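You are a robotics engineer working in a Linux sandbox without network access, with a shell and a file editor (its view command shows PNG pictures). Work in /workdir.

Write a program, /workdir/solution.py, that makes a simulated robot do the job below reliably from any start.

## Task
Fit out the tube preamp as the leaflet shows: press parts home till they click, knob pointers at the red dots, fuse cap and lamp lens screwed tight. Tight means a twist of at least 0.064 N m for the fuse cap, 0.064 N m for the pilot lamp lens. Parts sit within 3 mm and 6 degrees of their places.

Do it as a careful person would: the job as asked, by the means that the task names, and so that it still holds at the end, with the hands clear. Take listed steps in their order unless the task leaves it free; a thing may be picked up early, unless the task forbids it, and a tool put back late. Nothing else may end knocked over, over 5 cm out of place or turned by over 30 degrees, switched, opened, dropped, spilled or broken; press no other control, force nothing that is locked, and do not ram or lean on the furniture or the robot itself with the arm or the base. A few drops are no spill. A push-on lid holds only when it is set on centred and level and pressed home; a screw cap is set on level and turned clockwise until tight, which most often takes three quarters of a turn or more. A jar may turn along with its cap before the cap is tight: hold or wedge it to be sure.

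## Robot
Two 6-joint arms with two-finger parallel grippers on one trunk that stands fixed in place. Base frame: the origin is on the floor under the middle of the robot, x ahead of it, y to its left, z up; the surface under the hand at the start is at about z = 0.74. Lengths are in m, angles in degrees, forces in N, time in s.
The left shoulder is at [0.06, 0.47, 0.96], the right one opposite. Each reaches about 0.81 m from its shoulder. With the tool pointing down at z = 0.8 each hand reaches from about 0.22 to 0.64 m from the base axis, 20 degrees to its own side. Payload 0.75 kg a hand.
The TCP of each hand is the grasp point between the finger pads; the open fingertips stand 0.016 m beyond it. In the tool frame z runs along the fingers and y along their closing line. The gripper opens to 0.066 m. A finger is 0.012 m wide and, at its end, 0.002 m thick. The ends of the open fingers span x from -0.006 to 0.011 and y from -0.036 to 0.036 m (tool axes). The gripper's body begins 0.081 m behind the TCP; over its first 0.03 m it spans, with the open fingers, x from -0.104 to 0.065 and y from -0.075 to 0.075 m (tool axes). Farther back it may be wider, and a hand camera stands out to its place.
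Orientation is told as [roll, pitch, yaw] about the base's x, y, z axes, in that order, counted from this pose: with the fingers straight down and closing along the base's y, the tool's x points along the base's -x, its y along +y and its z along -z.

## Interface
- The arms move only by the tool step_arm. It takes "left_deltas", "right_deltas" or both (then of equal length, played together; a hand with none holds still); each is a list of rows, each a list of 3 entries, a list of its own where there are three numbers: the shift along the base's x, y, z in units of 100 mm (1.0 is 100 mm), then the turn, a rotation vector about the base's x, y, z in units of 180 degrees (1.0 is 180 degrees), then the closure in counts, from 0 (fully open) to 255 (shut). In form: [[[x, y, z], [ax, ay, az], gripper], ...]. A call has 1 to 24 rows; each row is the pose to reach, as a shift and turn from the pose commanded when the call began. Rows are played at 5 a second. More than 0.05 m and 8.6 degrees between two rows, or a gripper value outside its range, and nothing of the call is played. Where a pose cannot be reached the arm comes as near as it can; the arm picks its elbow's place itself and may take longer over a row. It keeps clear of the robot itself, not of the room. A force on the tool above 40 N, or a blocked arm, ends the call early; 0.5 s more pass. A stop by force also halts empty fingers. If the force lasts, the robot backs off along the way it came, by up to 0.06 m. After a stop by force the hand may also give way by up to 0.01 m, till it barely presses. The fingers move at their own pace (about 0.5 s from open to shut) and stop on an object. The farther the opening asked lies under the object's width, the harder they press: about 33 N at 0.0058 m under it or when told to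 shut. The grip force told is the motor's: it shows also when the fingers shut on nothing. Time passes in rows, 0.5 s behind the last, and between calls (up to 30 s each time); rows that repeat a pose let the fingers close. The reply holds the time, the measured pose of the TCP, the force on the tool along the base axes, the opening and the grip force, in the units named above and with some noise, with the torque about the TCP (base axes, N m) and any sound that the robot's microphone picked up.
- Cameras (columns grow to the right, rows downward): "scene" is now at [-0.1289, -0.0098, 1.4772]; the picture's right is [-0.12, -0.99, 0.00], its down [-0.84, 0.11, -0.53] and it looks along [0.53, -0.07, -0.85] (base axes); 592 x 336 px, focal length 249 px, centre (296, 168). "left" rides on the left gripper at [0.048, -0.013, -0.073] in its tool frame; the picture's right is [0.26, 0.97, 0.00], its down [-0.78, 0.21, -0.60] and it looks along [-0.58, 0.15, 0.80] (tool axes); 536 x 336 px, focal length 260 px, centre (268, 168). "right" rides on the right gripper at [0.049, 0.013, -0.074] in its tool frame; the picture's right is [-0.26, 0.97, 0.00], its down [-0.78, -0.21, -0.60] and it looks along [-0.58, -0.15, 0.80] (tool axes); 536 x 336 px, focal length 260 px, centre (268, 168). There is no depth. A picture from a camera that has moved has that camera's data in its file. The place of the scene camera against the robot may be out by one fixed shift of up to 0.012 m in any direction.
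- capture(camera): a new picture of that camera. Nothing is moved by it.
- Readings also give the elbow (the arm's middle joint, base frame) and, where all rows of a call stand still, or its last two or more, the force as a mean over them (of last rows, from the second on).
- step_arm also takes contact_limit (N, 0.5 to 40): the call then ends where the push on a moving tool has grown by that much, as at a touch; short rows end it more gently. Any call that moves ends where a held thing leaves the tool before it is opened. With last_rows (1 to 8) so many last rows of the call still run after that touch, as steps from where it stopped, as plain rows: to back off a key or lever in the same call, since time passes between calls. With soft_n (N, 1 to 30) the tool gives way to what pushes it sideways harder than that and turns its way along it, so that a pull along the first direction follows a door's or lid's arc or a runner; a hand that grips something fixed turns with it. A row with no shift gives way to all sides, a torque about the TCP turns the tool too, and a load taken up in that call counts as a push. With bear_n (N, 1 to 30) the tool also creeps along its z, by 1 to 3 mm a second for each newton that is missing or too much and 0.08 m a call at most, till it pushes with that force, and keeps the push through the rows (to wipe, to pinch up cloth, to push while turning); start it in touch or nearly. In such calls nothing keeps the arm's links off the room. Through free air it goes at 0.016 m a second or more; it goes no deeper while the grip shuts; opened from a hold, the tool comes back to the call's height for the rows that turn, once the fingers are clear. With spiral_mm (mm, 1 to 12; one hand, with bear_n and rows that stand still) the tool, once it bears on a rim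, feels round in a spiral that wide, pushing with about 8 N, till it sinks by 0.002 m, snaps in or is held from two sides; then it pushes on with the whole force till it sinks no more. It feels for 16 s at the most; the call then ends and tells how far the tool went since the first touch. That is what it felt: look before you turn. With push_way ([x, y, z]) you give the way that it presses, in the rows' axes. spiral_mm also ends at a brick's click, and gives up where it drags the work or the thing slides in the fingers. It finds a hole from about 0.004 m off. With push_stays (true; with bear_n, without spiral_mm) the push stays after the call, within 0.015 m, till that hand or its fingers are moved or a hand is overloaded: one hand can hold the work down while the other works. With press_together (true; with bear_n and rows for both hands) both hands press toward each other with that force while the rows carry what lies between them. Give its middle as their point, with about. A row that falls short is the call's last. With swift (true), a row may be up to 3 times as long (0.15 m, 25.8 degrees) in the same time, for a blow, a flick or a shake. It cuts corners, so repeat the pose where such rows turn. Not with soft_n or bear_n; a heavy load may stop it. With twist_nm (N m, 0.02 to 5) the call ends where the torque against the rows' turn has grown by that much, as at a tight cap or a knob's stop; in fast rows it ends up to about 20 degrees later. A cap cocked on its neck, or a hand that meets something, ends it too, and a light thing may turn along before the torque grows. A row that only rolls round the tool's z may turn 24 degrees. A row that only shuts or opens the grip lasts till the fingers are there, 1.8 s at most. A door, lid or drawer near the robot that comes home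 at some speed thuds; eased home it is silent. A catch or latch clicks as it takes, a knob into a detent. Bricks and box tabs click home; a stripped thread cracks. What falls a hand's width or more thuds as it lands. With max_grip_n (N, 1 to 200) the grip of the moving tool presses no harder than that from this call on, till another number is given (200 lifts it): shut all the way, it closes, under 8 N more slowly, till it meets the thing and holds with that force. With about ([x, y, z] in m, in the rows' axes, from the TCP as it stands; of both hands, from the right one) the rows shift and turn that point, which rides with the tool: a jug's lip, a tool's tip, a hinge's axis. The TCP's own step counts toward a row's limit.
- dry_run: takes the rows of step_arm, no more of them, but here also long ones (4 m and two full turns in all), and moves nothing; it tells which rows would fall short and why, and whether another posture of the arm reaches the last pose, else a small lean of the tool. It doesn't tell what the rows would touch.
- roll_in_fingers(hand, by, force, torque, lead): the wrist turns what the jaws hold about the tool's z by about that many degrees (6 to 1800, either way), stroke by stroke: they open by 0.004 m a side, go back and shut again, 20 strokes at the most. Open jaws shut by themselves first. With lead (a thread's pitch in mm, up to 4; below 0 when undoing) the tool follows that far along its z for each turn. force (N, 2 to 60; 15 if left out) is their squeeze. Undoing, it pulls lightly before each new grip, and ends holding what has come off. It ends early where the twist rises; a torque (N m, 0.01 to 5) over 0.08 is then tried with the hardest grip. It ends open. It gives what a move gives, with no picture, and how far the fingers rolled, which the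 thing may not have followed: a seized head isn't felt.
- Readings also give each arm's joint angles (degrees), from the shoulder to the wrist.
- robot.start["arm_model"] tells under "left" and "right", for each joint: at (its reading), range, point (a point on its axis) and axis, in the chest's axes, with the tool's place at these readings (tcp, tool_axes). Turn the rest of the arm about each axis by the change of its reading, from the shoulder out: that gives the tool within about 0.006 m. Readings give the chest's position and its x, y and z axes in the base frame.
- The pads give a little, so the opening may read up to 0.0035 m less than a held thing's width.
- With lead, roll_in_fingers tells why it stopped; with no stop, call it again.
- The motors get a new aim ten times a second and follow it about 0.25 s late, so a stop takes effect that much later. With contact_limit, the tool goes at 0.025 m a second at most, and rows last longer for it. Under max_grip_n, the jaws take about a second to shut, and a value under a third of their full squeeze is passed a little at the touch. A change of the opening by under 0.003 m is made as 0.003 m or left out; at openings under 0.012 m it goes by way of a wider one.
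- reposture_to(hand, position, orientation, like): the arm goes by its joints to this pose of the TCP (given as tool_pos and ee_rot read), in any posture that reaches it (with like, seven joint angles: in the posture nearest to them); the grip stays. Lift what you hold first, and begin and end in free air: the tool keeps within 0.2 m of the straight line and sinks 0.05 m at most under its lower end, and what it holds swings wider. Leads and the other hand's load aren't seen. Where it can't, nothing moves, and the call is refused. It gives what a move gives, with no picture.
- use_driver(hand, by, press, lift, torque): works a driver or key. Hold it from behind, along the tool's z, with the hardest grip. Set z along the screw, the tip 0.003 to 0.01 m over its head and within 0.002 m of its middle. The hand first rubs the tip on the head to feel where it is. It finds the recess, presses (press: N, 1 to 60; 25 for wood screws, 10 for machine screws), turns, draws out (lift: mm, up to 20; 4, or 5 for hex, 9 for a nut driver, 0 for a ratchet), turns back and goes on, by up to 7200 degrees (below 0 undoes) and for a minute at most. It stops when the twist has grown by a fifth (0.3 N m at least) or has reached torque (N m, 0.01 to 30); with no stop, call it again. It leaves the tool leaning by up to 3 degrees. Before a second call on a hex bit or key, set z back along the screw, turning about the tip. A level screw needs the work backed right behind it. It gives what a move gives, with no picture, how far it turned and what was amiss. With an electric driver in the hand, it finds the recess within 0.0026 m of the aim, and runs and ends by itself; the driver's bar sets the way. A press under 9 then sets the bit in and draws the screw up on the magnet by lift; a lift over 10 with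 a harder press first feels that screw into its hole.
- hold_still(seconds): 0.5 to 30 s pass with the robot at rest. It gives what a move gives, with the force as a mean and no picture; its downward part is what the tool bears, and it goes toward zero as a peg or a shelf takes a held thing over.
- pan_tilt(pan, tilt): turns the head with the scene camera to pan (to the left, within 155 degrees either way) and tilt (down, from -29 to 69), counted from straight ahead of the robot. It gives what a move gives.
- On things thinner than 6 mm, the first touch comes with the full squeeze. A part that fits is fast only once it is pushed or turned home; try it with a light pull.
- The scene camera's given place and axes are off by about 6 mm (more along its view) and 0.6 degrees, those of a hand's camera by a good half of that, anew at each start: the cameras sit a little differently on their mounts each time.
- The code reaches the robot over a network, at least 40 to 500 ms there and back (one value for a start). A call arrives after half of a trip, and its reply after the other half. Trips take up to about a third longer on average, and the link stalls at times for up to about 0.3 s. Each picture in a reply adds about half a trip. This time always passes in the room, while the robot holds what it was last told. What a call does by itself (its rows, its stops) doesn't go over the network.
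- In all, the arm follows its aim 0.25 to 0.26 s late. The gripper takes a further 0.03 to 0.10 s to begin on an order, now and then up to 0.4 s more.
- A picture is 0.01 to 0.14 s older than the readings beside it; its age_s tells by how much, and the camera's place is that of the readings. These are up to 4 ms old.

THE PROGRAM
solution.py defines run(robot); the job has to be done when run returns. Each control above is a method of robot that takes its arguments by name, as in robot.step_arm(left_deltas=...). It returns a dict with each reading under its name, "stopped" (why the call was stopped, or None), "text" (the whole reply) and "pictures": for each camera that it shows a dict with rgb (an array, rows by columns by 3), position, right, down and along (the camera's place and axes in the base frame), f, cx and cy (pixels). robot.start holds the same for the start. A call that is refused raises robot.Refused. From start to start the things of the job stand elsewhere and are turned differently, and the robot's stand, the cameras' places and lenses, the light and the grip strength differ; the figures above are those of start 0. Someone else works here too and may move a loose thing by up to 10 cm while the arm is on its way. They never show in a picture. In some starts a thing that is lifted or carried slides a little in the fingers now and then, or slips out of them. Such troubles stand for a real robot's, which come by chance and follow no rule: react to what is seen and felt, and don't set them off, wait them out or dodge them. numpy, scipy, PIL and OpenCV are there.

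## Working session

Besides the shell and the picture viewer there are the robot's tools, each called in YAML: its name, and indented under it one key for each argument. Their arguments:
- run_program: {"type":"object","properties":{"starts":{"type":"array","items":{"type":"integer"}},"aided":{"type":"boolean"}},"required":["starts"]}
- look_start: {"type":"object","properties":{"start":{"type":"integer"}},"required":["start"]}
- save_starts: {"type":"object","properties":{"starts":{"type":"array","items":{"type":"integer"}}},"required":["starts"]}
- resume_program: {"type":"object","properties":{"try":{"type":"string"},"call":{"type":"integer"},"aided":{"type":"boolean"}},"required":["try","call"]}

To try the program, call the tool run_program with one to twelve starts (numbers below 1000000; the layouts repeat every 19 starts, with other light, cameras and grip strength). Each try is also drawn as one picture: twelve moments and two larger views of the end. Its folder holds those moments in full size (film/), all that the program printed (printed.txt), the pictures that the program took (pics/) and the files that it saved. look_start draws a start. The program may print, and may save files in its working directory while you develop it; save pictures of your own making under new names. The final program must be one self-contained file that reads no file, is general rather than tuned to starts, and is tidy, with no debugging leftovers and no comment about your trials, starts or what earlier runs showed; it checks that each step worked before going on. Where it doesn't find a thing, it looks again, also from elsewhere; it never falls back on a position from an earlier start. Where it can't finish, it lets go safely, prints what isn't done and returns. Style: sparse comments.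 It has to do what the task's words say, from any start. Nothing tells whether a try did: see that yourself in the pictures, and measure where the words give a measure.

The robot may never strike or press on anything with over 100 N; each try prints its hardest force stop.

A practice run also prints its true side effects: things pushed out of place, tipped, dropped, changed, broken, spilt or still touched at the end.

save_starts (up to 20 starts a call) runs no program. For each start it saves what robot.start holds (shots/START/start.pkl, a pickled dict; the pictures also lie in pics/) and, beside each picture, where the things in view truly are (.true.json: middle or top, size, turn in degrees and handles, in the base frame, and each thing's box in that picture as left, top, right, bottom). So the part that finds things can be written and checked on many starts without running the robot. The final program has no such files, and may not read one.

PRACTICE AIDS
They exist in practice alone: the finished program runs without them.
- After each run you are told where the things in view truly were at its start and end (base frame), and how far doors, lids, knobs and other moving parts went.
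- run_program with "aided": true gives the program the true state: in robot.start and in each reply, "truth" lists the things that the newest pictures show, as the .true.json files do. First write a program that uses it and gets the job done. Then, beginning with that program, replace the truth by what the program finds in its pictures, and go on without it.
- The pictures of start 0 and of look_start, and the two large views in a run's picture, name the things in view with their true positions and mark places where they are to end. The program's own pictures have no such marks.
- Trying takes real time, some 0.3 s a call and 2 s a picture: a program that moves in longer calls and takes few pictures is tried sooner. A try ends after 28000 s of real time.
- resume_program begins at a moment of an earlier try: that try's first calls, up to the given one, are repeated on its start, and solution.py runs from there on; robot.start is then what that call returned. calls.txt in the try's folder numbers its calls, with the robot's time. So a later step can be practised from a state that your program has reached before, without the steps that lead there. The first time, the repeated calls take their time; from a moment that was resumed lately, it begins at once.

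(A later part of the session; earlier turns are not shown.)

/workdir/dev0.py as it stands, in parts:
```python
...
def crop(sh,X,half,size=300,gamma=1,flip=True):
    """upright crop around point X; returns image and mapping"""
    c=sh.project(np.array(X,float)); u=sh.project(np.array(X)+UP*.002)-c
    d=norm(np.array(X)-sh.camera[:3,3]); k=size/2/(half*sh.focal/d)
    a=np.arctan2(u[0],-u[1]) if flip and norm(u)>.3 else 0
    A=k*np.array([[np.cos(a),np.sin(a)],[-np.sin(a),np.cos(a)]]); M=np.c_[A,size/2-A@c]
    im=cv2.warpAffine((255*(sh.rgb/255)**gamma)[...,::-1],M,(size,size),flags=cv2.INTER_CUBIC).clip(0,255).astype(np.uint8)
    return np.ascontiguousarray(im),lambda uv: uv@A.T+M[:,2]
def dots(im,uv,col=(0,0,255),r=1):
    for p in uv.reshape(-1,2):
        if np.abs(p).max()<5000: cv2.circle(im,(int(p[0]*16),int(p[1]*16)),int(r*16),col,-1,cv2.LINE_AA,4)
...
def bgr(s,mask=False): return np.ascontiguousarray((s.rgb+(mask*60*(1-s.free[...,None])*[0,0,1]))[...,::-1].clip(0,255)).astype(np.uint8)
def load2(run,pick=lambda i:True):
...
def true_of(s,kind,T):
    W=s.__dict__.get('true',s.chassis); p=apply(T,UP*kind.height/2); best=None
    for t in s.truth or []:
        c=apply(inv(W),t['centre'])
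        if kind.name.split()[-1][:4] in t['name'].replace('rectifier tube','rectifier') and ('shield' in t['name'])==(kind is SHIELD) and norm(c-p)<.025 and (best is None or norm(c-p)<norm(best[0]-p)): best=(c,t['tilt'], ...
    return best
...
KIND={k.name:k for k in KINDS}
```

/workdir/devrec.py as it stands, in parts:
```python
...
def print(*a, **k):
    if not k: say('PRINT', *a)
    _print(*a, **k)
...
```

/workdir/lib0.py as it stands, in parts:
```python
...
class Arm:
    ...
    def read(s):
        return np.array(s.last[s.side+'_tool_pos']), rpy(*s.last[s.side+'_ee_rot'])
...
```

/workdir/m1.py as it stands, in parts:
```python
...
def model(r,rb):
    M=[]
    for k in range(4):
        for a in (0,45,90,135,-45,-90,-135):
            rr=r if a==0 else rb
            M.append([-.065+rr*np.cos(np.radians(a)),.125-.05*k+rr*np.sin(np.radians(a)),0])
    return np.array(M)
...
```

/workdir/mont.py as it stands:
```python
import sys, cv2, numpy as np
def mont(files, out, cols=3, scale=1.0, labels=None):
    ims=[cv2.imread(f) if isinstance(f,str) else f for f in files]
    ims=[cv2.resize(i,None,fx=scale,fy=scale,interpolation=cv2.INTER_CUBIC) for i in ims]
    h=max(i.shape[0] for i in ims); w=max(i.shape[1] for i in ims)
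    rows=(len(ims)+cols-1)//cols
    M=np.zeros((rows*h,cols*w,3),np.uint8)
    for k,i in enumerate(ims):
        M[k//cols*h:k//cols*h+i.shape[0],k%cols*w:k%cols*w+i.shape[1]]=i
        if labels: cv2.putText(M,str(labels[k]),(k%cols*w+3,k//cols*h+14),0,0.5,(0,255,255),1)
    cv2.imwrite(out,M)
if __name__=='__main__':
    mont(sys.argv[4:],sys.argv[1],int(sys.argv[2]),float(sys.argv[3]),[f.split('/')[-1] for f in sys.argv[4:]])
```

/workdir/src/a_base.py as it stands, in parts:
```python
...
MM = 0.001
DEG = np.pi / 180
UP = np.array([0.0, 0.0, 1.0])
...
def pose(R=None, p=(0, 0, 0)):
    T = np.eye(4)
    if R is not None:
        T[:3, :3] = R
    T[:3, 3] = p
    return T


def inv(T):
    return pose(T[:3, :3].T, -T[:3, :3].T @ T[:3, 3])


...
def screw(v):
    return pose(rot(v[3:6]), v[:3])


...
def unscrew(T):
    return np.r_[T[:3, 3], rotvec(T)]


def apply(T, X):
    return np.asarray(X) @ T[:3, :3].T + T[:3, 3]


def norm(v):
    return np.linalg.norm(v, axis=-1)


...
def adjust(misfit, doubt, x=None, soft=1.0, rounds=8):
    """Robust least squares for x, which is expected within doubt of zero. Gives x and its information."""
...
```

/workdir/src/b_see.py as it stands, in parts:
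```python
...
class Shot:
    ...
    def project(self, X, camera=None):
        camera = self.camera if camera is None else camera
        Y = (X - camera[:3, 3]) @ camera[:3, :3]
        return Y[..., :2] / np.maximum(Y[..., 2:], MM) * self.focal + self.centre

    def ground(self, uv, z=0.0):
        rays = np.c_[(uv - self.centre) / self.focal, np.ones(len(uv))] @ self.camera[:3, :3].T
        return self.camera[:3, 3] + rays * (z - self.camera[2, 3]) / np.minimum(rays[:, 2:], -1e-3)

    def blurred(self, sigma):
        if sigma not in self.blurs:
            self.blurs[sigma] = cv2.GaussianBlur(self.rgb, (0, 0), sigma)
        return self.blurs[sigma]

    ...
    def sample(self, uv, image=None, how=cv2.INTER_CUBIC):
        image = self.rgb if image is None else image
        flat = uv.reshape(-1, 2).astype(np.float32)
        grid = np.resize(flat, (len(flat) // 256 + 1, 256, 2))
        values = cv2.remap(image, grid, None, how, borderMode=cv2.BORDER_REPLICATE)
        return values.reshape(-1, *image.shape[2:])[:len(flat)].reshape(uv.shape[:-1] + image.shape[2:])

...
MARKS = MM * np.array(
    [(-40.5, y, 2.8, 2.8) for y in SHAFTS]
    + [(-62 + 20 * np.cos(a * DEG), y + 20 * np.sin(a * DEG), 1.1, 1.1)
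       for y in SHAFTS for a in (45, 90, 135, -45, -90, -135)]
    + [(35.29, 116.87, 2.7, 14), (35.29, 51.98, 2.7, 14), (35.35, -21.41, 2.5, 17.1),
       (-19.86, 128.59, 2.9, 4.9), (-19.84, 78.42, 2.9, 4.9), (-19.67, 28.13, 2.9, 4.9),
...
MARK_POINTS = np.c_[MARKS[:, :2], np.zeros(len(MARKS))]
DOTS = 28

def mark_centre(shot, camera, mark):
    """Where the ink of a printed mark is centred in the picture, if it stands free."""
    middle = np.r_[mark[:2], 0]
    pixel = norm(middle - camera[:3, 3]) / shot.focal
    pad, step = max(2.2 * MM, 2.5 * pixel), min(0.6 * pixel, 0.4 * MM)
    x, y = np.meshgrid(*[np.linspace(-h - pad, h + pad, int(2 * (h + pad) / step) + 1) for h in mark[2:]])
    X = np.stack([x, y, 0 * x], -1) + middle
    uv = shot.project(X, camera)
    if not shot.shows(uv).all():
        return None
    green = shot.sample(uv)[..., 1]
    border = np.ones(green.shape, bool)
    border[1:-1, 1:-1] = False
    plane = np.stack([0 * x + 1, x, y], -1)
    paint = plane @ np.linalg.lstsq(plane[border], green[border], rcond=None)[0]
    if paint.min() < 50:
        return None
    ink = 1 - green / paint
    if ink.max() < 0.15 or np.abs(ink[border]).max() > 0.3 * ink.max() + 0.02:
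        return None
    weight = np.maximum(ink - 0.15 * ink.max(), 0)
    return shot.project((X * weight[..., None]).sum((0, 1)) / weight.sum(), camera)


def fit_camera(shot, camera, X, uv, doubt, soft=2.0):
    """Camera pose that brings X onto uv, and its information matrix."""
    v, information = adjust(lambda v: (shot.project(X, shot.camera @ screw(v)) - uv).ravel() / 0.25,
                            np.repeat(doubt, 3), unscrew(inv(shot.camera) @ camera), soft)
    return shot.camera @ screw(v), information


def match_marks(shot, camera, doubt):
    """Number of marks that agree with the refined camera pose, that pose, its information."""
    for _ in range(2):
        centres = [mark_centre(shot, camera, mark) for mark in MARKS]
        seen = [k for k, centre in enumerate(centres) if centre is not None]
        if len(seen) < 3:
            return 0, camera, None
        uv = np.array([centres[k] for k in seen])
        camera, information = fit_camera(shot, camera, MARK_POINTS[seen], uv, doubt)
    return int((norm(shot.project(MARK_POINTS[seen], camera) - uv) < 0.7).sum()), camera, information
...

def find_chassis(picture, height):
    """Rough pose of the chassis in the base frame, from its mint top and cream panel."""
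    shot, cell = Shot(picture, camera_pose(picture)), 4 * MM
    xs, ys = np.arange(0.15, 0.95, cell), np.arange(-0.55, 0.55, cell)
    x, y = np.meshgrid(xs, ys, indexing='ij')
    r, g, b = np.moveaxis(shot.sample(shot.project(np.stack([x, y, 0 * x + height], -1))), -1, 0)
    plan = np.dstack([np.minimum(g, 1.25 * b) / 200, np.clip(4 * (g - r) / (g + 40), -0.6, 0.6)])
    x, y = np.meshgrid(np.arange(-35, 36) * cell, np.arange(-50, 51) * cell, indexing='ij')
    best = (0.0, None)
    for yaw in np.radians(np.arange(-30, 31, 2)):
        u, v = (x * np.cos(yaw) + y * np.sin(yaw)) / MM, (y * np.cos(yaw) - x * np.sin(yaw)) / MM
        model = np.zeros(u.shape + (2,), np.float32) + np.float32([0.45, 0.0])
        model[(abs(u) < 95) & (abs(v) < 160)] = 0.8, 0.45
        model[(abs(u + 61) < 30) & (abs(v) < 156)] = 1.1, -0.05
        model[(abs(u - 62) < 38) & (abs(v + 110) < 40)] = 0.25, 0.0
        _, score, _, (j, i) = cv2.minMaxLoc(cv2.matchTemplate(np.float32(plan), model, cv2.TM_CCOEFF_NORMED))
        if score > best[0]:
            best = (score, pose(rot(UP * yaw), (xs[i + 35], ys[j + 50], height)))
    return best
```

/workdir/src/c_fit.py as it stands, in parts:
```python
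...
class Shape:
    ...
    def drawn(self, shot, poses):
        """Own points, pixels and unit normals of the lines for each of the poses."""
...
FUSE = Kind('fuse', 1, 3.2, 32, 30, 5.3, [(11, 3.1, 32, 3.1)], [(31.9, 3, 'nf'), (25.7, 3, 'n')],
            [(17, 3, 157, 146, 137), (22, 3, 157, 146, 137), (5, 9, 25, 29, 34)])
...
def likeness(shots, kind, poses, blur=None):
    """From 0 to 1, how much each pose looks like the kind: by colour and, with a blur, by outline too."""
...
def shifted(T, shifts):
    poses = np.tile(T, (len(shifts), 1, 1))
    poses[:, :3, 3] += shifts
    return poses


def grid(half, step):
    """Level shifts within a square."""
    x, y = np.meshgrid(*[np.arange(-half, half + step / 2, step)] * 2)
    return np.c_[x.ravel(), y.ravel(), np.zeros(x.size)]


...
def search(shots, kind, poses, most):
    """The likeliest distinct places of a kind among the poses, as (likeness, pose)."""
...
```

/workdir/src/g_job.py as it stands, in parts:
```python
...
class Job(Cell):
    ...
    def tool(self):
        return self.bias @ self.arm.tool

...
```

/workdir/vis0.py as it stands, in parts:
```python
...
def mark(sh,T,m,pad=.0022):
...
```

View /workdir/v/a.png

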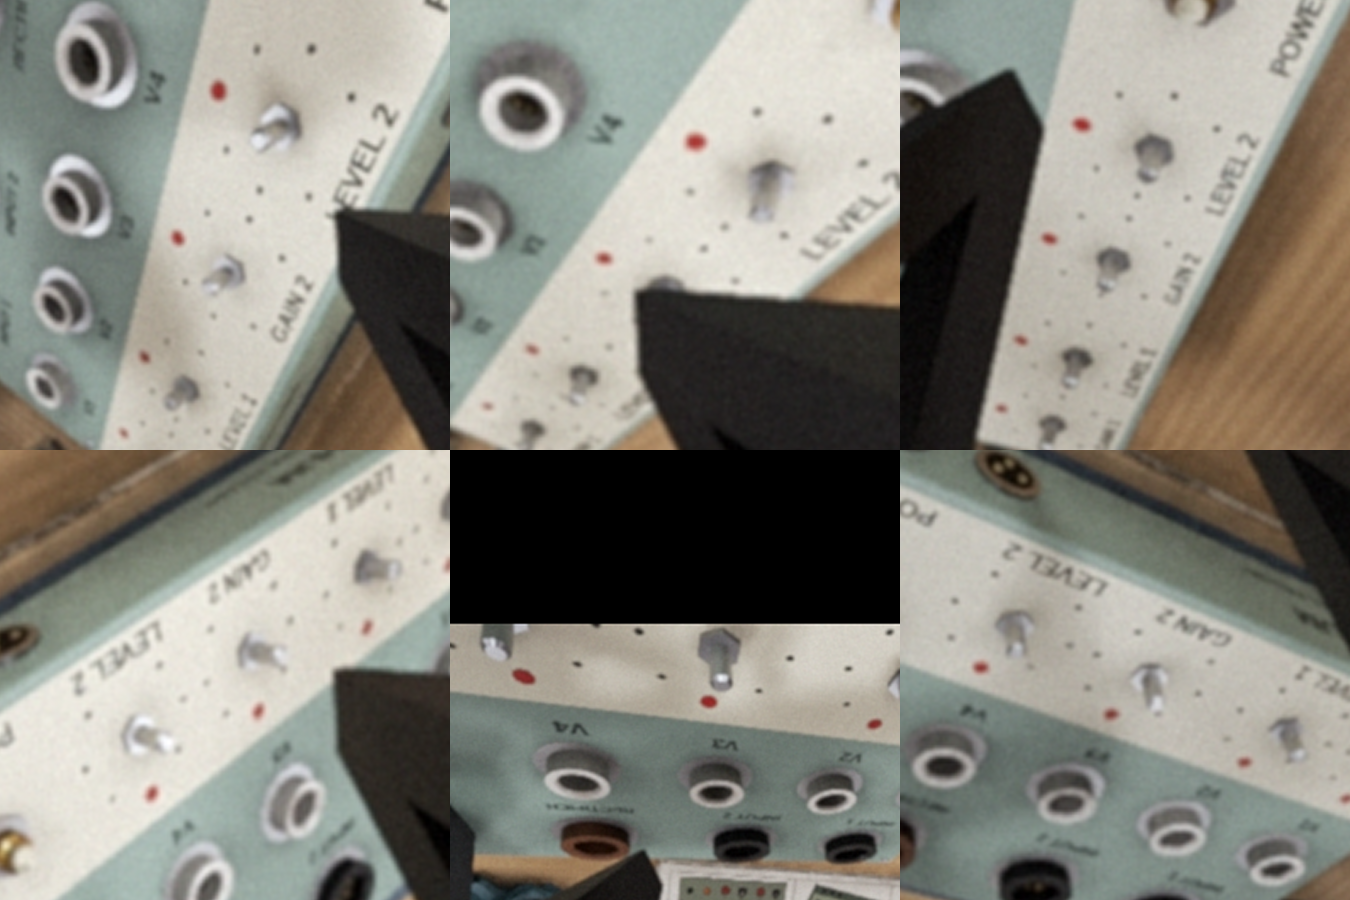

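```bash
cd /workdir && cat > t3.py <<'F'
from dev0 import *
ims=[]
for run,st,n in (('015_start13','fuse',3),('015_start15','cap',3),('015_start16','lens',3),('015_start14','knob',3)):
    S=load2(run,lambda m:m['step'].startswith(st) and m['tag'] in('high','hover','down'))
    S=[S[0],S[1],S[2]]
    for s in S:
        s.camera=s.model.copy()
        seat={'fuse':11,'cap':13,'lens':12,'knob':14}[st]
        p=apply(s.tool@s.held,(0,0,0)); print(run,s.tag,p/MM,match_marks(s,s.camera,(1*MM,.3*DEG))[0])
        im,f=crop(s,(p[0],p[1],.02),.04,400); ims.append(im)
cv2.imwrite('v/a.png',np.vstack([np.hstack(ims[k:k+4]) for k in (0,4,8)]))
F
python3 t3.py
```

```text
015_start13 high [ -59.79 -132.68   40.63] 23
015_start13 hover [ -58.29 -130.02   19.13] 20
015_start13 down [ -55.84 -128.     12.07] 18
015_start15 high [ -57.22 -132.41   43.7 ] 0
015_start15 hover [ -58.26 -130.41   24.67] 0
015_start15 down [ -58.71 -130.66   19.11] 0
015_start16 high [-60.75 -84.11  26.89] 0
015_start16 hover [-60.01 -85.16   8.98] 0
015_start16 hover [-59.76 -84.36   6.77] 0
015_start14 high [-184.35  -49.16  -35.1 ] 0
015_start14 hover [-185.17  -49.61  -57.98] 0
015_start14 high [-62.02 127.76  33.58] 5
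```

View /workdir/v/a.png

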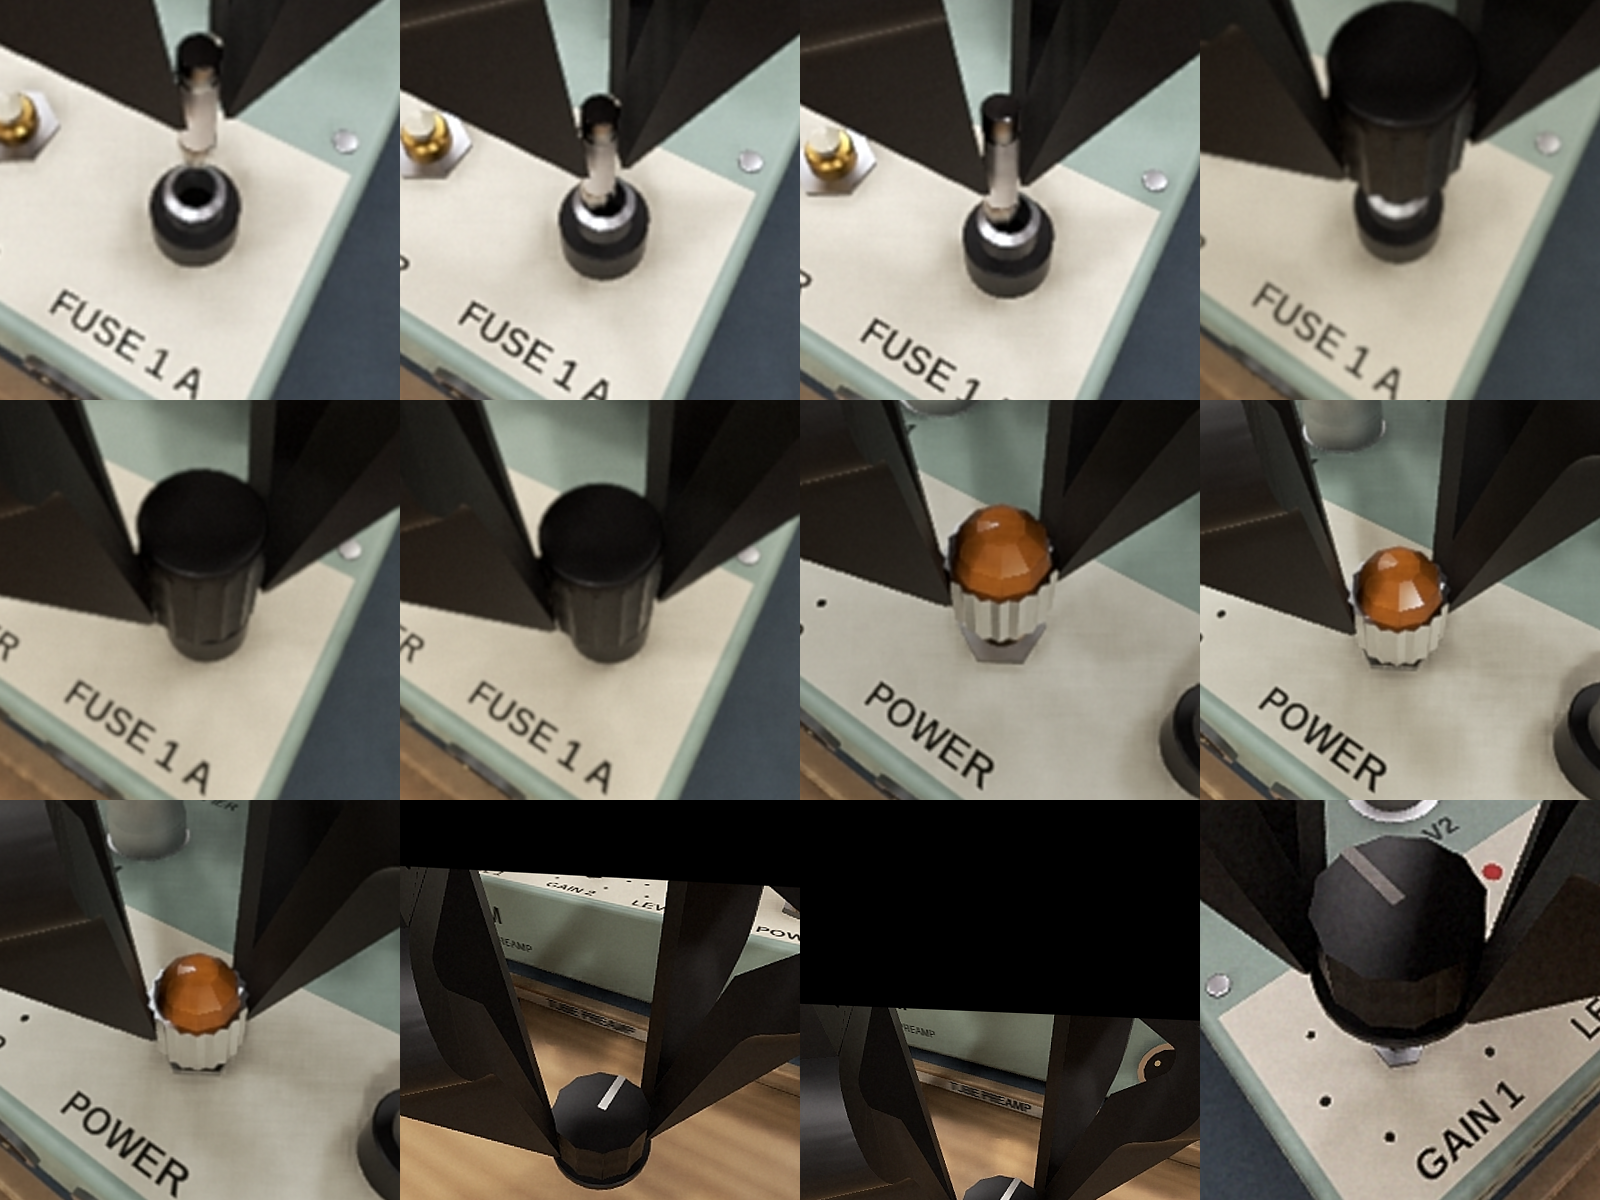

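```bash
cd /workdir && cat > t3.py <<'F'
from dev0 import *
ims=[]
for run,st,n in (('015_start13','fuse',0),('015_start15','cap',0),('015_start15','cap',1),('015_start16','lens',0),('015_start16','tube',0),('015_start16','recti',0),('015_start11','trans',1),('015_start16','shiel',3),('015_start13','lens',0)):
    S=load2(run,lambda m:m['step'].startswith(st) and m['tag'] in('high','hover'))
    s=S[n]; s.camera=s.model.copy()
    im=bgr(s,True); dots(im,s.project(MARK_POINTS),(0,0,255),1.2); ims.append(im)
    print(run,st,[k for k,m in enumerate(MARKS) if mark_centre(s,s.camera,m) is not None])
cv2.imwrite('v/a.png',np.vstack([np.hstack(ims[k:k+3]) for k in (0,3,6)]))
F
python3 t3.py
```

```text
015_start13 fuse [0, 1, 4, 7, 8, 10, 12, 13, 14, 15, 18, 20, 21, 23, 24, 25, 26, 27, 31, 37, 38, 39, 40]
015_start15 cap []
015_start15 cap []
015_start16 lens [39]
015_start16 tube [29]
015_start16 recti []
015_start11 trans [30]
015_start16 shiel []
015_start13 lens [27, 39]
```

View /workdir/v/a.png

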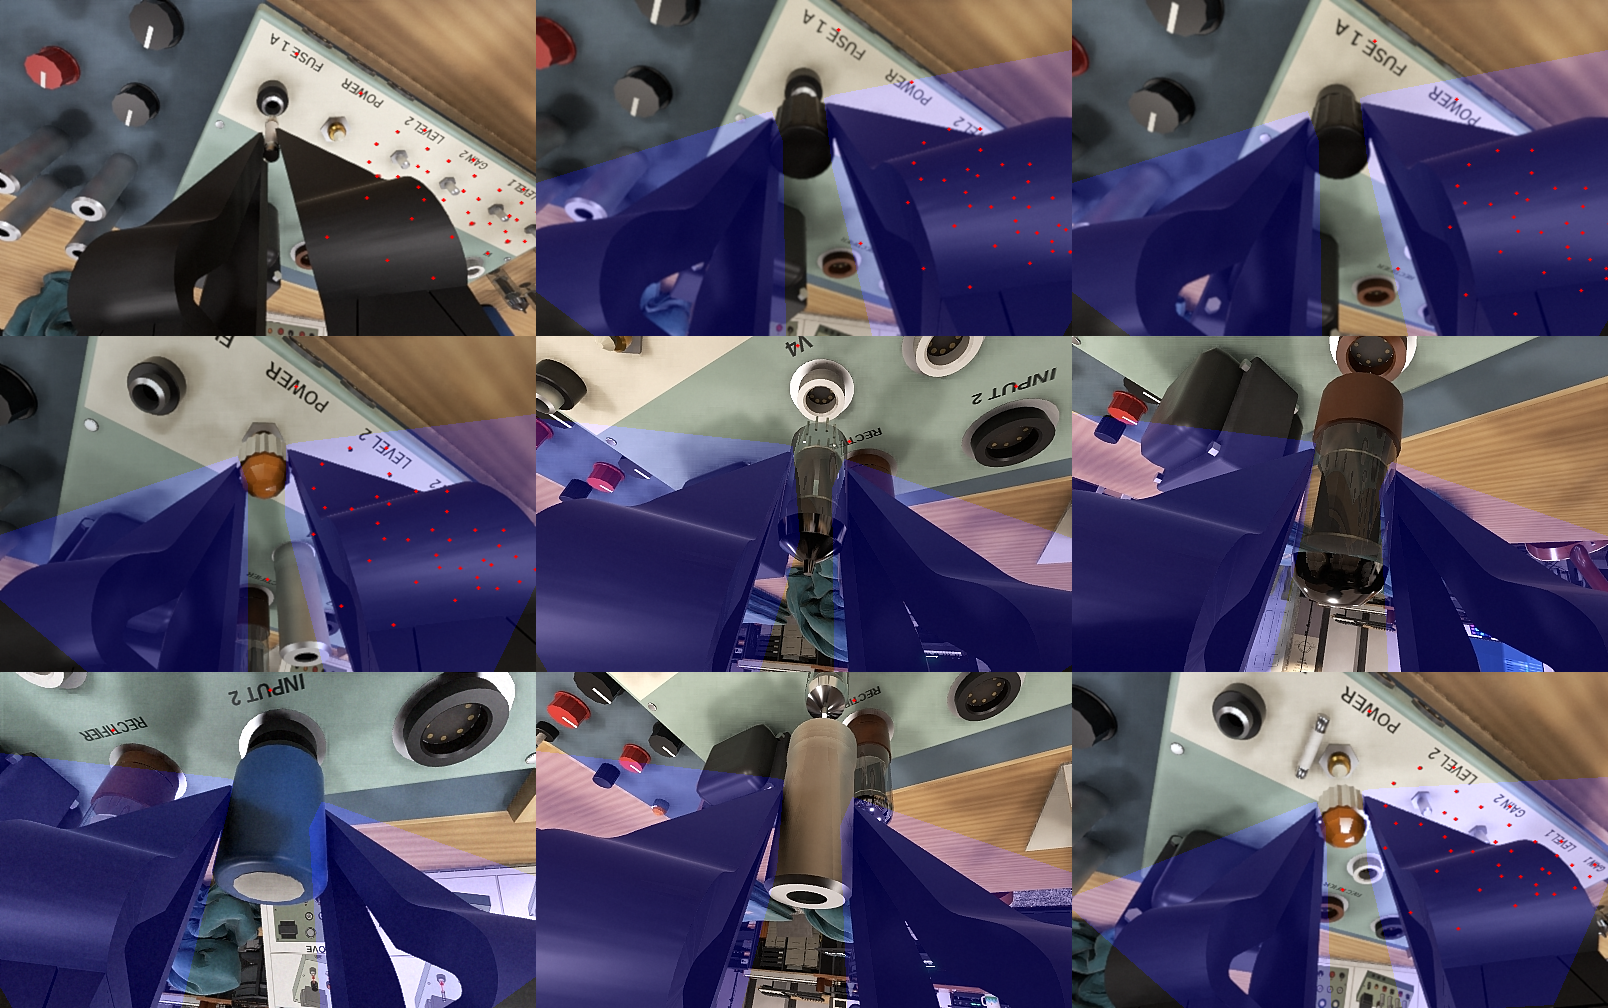

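```bash
cd /workdir && cp -r src src_015 && python3 - <<'F'
s=open('src/b_see.py').read()
old=s[s.index('def mark_centre'):s.index('def find_chassis')]
new='''def mark_centre(shot, camera, mark):
    """Where the ink of a printed mark is centred in the picture, if it stands free."""
    middle = np.r_[mark[:2], 0]
    if np.abs(shot.project(middle, camera) / shot.size - 0.5).max() > 0.5:
        return None
    pixel = norm(middle - camera[:3, 3]) / shot.focal
    pad, step = max(2.2 * MM, 3 * pixel), min(0.6 * pixel, 0.4 * MM)
    x, y = np.meshgrid(*[np.linspace(-h - pad, h + pad, int(2 * (h + pad) / step) + 1) for h in mark[2:]])
    X = np.stack([x, y, 0 * x], -1) + middle
    uv = shot.project(X, camera)
    if np.abs(uv / (shot.size - 1) - 0.5).max() > 0.5:
        return None
    green = shot.sample(uv, shot.blurred(0.5))[..., 1]
    border = np.ones(green.shape, bool)
    border[1:-1, 1:-1] = False
    plane = np.stack([0 * x + 1, x, y], -1)
    paint = plane @ np.linalg.lstsq(plane[border], green[border], rcond=None)[0]
    if paint.min() < 70:
        return None
    ink = 1 - green / paint
    if ink.max() < 0.11 or np.abs(ink[border]).max() > 0.3 * ink.max() + 0.02:
        return None
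    weight = np.maximum(ink - 0.15 * ink.max() - 0.015, 0)
    centre = (X * weight[..., None]).sum((0, 1)) / weight.sum()
    spread = np.sqrt(((X - centre) ** 2 * weight[..., None]).sum((0, 1)) / weight.sum())
    return shot.project(centre, camera) if spread[1] > 0.45 * mark[3] - 0.5 * MM else None


def fit_camera(shot, camera, X, uv, doubt, soft=2.0):
    """Camera pose that brings X onto uv, and its information matrix."""
    v, information = adjust(lambda v: (shot.project(X, shot.camera @ screw(v)) - uv).ravel() / 0.25,
                            np.repeat(doubt, 3), unscrew(inv(shot.camera) @ camera), soft)
    return shot.camera @ screw(v), information


def match_marks(shot, camera, doubt):
    """Which marks agree with the refined camera pose, that pose, and its information."""
    for soft in (8, 2):
        centres = [mark_centre(shot, camera, mark) for mark in MARKS]
        seen = np.array([k for k, centre in enumerate(centres) if centre is not None])
        if not len(seen):
            return seen, camera, None
        uv = np.array([centres[k] for k in seen])
        camera, information = fit_camera(shot, camera, MARK_POINTS[seen], uv, doubt, soft)
    return seen[norm(shot.project(MARK_POINTS[seen], camera) - uv) < 0.7], camera, information


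def correct_camera(shot):
    """The camera pose as the marks show it, where it is known within a few millimetres; or None."""
    best, found = 2, None
    for way in (0, 1, -1, 1j, -1j, 1 + 1j, 1 - 1j, -1 + 1j, -1 - 1j):
        guess = pose(None, 2.2 * MM * np.array([way.real, way.imag, 0])) @ shot.camera
        seen, camera, _ = match_marks(shot, guess, (1.0 * MM, 0.3 * DEG))
        worth = len(seen) + 2 * (seen >= DOTS).sum()
        if worth > best:
            best, found = worth, camera
        if best > 5:
            break
    return found


def find_marks(shot):
    """As match_marks, for a camera whose pose is known only roughly."""
    doubt = (0.02, 0.15)
    paint = cv2.morphologyEx(shot.blurred(0.5), cv2.MORPH_CLOSE, np.ones((21, 21), np.uint8))
    ink = 1 - shot.blurred(0.5) / np.maximum(paint, 1)
    blobs, labels, stats, uv = cv2.connectedComponentsWithStats(np.uint8((ink[..., 1] > 0.17) & (paint[..., 1] > 100)))
    r, g = (np.bincount(labels.ravel(), ink[..., k].ravel(), blobs) for k in range(2))
    small = stats[:, 2:4].max(1) < 24
    uv, red = uv[small], ((r < 0.65 * g) & (stats[:, 4] > 6))[small]
    spots = shot.ground(uv)[:, :2] @ [1, 1j]
    dots = MARKS[:DOTS, :2] @ [1, 1j]
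    unlike = (np.arange(DOTS) < 4)[:, None] != red
    guesses = []
    for i, j in permutations(np.nonzero(red & (abs(spots) < 0.3))[0], 2):
        for a, c in combinations(range(4), 2):
            k = (spots[i] - spots[j]) / (dots[a] - dots[c])
            if 0.7 < abs(k) < 1.4 and abs(np.angle(k)) < 0.4:
                gaps = abs((spots[i] + k * (dots - dots[a]))[:, None] - spots) + unlike
                votes = np.maximum(0, 1 - (gaps.min(1) / (7 * MM)) ** 2).sum()
                guesses.append((votes, gaps.argmin(1), gaps.min(1) < 6 * MM))
    found = [match_marks(shot, shot.camera, doubt)]
    for _, nearest, good in sorted(guesses, key=lambda guess: -guess[0])[:5]:
        camera = shot.camera
        for soft, tolerance in ((200, 8), (12, 5), (6, 3), (3, 1.5)):
            if good.sum() >= 5:
                camera, _ = fit_camera(shot, camera, MARK_POINTS[:DOTS][good], uv[nearest[good]], doubt, soft)
                gaps = norm(shot.project(MARK_POINTS[:DOTS], camera)[:, None] - uv) + 99 * unlike
                nearest, good = gaps.argmin(1), gaps.min(1) < tolerance
        found.append(match_marks(shot, camera, doubt))
    return max(found, key=lambda match: len(match[0]))


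'''
open('src/b_see.py','w').write(s.replace(old,new))
F
ls runs; cat > t3.py <<'F'
from dev0 import *
import time
for run in sorted(glob.glob('runs/01[45]*')):
    run=run[5:]
    S=load2(run,lambda m:m['step']=='' and m['k']<18); o=[]
    t=time.time()
    for s in S:
        s.camera=s.model.copy()
        m,c,i=find_marks(s); o.append('%s%d'%(s.side[0],len(m)))
    print(run,*o,'%.2f'%((time.time()-t)/max(1,len(S))))
F
python3 t3.py
```

```text
002_start4
003_start2
004_start2
005_start2
005_start5
005_start6
006_start7
007_start7
008_start2
008_start5
009_start2
009_start5
010_start2
010_start5
011_start2
011_start5
012_start0
012_start10
012_start3
012_start8
012_start9
013_start2
013_start5
014_start2
014_start5
015_start11
015_start12
015_start13
015_start14
015_start15
015_start16
014_start2 l31 l20 l25 l32 l29 l30 r32 r21 r31 r29 r27 r26 0.16Traceback (most recent call last):
  File "/workdir/t3.py", line 5, in <module>
    S=load2(run,lambda m:m['step']=='' and m['k']<18); o=[]
  File "/workdir/dev0.py", line 43, in load2
    f=open(d+'/meta.pkl','rb'); A=[]
FileNotFoundError: [Errno 2] No such file or directory: '/workdir/runs/014_start5/meta.pkl'
```

```bash
cd /workdir && sed -i "s|for run in sorted(glob.glob('runs/01\[45\]\*')):|for run in sorted(glob.glob('runs/015*')):|" t3.py && python3 t3.py; cat > t4.py <<'F'
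from dev0 import *
import time
for run in ('015_start11','015_start13','015_start14','015_start15','015_start16'):
    S=load2(run,lambda m:m['step']!='' and m['tag'] in('high','hover','down','after','press'))
    for s in S:
        s.camera=s.model.copy(); t=time.time()
        c=correct_camera(s)
        if s.tool[0,3]<-.12 or s.tag not in('high','after'): continue
        if c is None: print(run[-2:],s.step,s.tag,'none'); continue
        seen=match_marks(s,c,(MM,.3*DEG))[0]; b=c@inv(s.model)
        F=inv(s.__dict__['true'])@s.chassis
        T=[p for p in s.parts if p[3]]; e=''
        if T and s.held is not None:
            K=KIND[T[0][0]]; P=s.tool@s.held; tr=true_of(s,K,P)
            if tr: e='err before %s after %s'%((apply(P,UP*K.height/2)-tr[0])/MM,(apply(b@P,UP*K.height/2)-tr[0])/MM)
        print(run[-2:],s.step,s.tag,len(seen),(seen>=DOTS).sum(),(b@s.tool-s.tool)[:3,3]/MM,e,'%.2f'%(time.time()-t))
F
python3 t4.py
```

```text
015_start11 l35 l24 l29 l30 l28 l31 r32 r26 r30 r31 r28 r25 0.20
015_start12 l33 l23 l23 l25 l29 l34 r28 r17 r24 r25 r21 r29 r28 r20 r21 r29 r12 r29 0.19
015_start13 l34 l25 l29 l33 l29 l31 r32 r26 r30 r31 r30 r23 0.19
015_start14 l31 l23 l28 l31 l29 l33 r33 r28 r30 r31 r26 r29 0.20
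015_start15 l33 l27 l24 l30 l28 l34 r30 r16 r25 r28 r18 r30 r29 r17 r27 r29 r10 r29 0.19
015_start16 l36 l23 l27 l31 l26 l30 r31 r26 r30 r29 r27 r25 0.19
11 recti RECTIF high none
11 recti RECTIF after 1 1 [-0.24 -0.99  0.69]  0.03
11 trans INPUT2 high 1 1 [ 0.04 -0.3   0.24] err before [-0.4   0.05  0.46] after [-0.35 -0.26  0.7 ] 0.03
11 trans INPUT2 after 1 1 [-0.11 -0.17  0.09]  0.04
11 trans INPUT1 high 1 1 [ 0.11 -0.34  0.38] err before [-0.65  0.59 -0.86] after [-0.53  0.23 -0.47] 0.05
11 trans INPUT1 after none
11 tube V4 high 1 1 [0.14 0.47 0.16] err before [-0.92 -0.19  0.11] after [-0.78  0.29  0.27] 0.04
11 tube V4 after 5 1 [ 0.18 -0.1   0.18]  0.03
11 tube V3 high 8 4 [-0.24 -0.16  0.47] err before [ 0.51  0.41 -1.01] after [ 0.28  0.27 -0.54] 0.02
11 tube V3 after 7 1 [ 0.26 -0.21  0.35]  0.03
13 fuse FUSE high 23 5 [ 0.24 -0.67  0.15] err before [ 1.23  0.4  -2.37] after [ 1.46 -0.3  -2.23] 0.05
13 fuse FUSE high 26 4 [-0.05 -0.9  -0.26] err before [-0.23 -0.36 -1.87] after [-0.31 -1.28 -2.13] 0.05
13 fuse FUSE high 24 3 [-0.49 -1.1  -0.09] err before [ 0.19 -0.04 -2.54] after [-0.29 -1.12 -2.63] 0.06
13 fuse FUSE high 23 4 [ 0.33 -0.53 -0.09] err before [-0.95 -1.03 -9.47] after [-0.64 -1.57 -9.56] 0.06
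13 fuse FUSE after 3 2 [ 0.04 -0.38 -0.17]  0.04
13 lens POWER high 12 4 [ 0.3  -0.46 -0.23]  0.06
13 lens POWER after 2 2 [-0.08 -0.35 -0.18]  0.05
13 cap FUSE high 7 4 [-0.09 -0.95 -0.05]  0.04
13 cap FUSE after 3 3 [-0.28 -0.46  0.28]  0.04
14 knob GAIN1 high 7 3 [ 0.26 -0.32  0.27] err before [-1.05  0.76  0.08] after [-0.77  0.45  0.36] 0.05
14 knob GAIN1 after 10 4 [ 0.09 -0.17 -0.01]  0.05
14 knob LEVEL1 high 10 4 [-0.01 -0.18 -0.06] err before [ 0.37  0.39 -1.66] after [ 0.41  0.2  -1.72] 0.05
14 knob LEVEL1 after 6 4 [0.67 0.11 0.09]  0.06
14 knob GAIN2 high 14 4 [-0.06 -0.44 -0.02] err before [-0.83  0.25 -0.02] after [-0.89 -0.18 -0.04] 0.05
14 knob GAIN2 after 10 3 [-0.01 -0.41 -0.21]  0.05
14 knob LEVEL2 high 7 2 [ 0.11 -0.21  0.18] err before [-0.31 -0.16  0.26] after [-0.19 -0.37  0.44] 0.05
14 knob LEVEL2 after 6 4 [0.03 0.01 0.08]  0.05
15 cap FUSE high 1 1 [-2.46  0.05 -0.49]  0.12
15 cap FUSE high 2 2 [-2.7  -0.94  1.29]  0.06
15 cap FUSE high 1 1 [-2.45  0.25 -0.44]  0.13
15 cap FUSE after 1 1 [-1.41  1.53  0.  ]  0.12
16 recti RECTIF high none
16 recti RECTIF after 1 1 [-0.68 -0.93  0.28]  0.05
16 tube V4 high 1 1 [-0.07  0.36 -0.02] err before [ 0.18 -0.37 -0.85] after [ 0.11 -0.01 -0.87] 0.03
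16 tube V4 after 3 1 [-0.3   0.12 -0.14]  0.07
16 shiel V4 high none
16 shiel V4 after none
16 lens POWER high 3 2 [-0.28 -0.31 -0.54]  0.06
```

```bash
cd /workdir && cat > t3.py <<'F'
from dev0 import *
ims=[]
for run in ('015_start13','015_start14','015_start15','015_start16'):
    S=load2(run,lambda m:m['side']=='right' and m['tool'][1,3]<-.15 and m['tool'][2,3]>.05 and m['k']>11 and m['held'] is None and m['width']>.06)[:4]
    for s in S: s.camera=s.model.copy()
    T=pose(None,(-.05,-.335,MAT))
    poses=shifted(T,grid(.012,1.5*MM))
    sc,T2=search(S,FUSE,poses,1)[0]
    print(run,[s.k for s in S],'%.2f'%sc,T2[:3,3]/MM,likeness(S,FUSE,T2[None]),[likeness([s],FUSE,T2[None],1.2).round(2) for s in S])
    row=[]
    for s in S:
        im,f=crop(s,(-.05,-.335,MAT+.015),.035,300); own,uv,n=FUSE.shape.drawn(s,T2[None]); dots(im,f(uv[0].reshape(-1,2)),r=1); row.append(im)
    ims.append(np.hstack(row))
cv2.imwrite('v/a.png',np.vstack(ims))
F
python3 t3.py
```

```text
015_start13 [16, 17, 18, 19] 0.46 [ -48.5 -334.   -50. ] [0.69] [array([0.56]), array([0.16]), array([0.41]), array([0.])]
015_start14 [16, 17, 18, 19] 0.51 [ -50.  -335.5  -50. ] [0.69] [array([0.52]), array([0.3]), array([0.49]), array([0.])]
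015_start15 [22, 23, 24, 25] 0.39 [ -45.5 -335.   -50. ] [0.62] [array([0.46]), array([0.17]), array([0.34]), array([0.])]
015_start16 [16, 17, 18, 19] 0.42 [ -50. -335.  -50.] [0.62] [array([0.52]), array([0.2]), array([0.35]), array([0.])]
```

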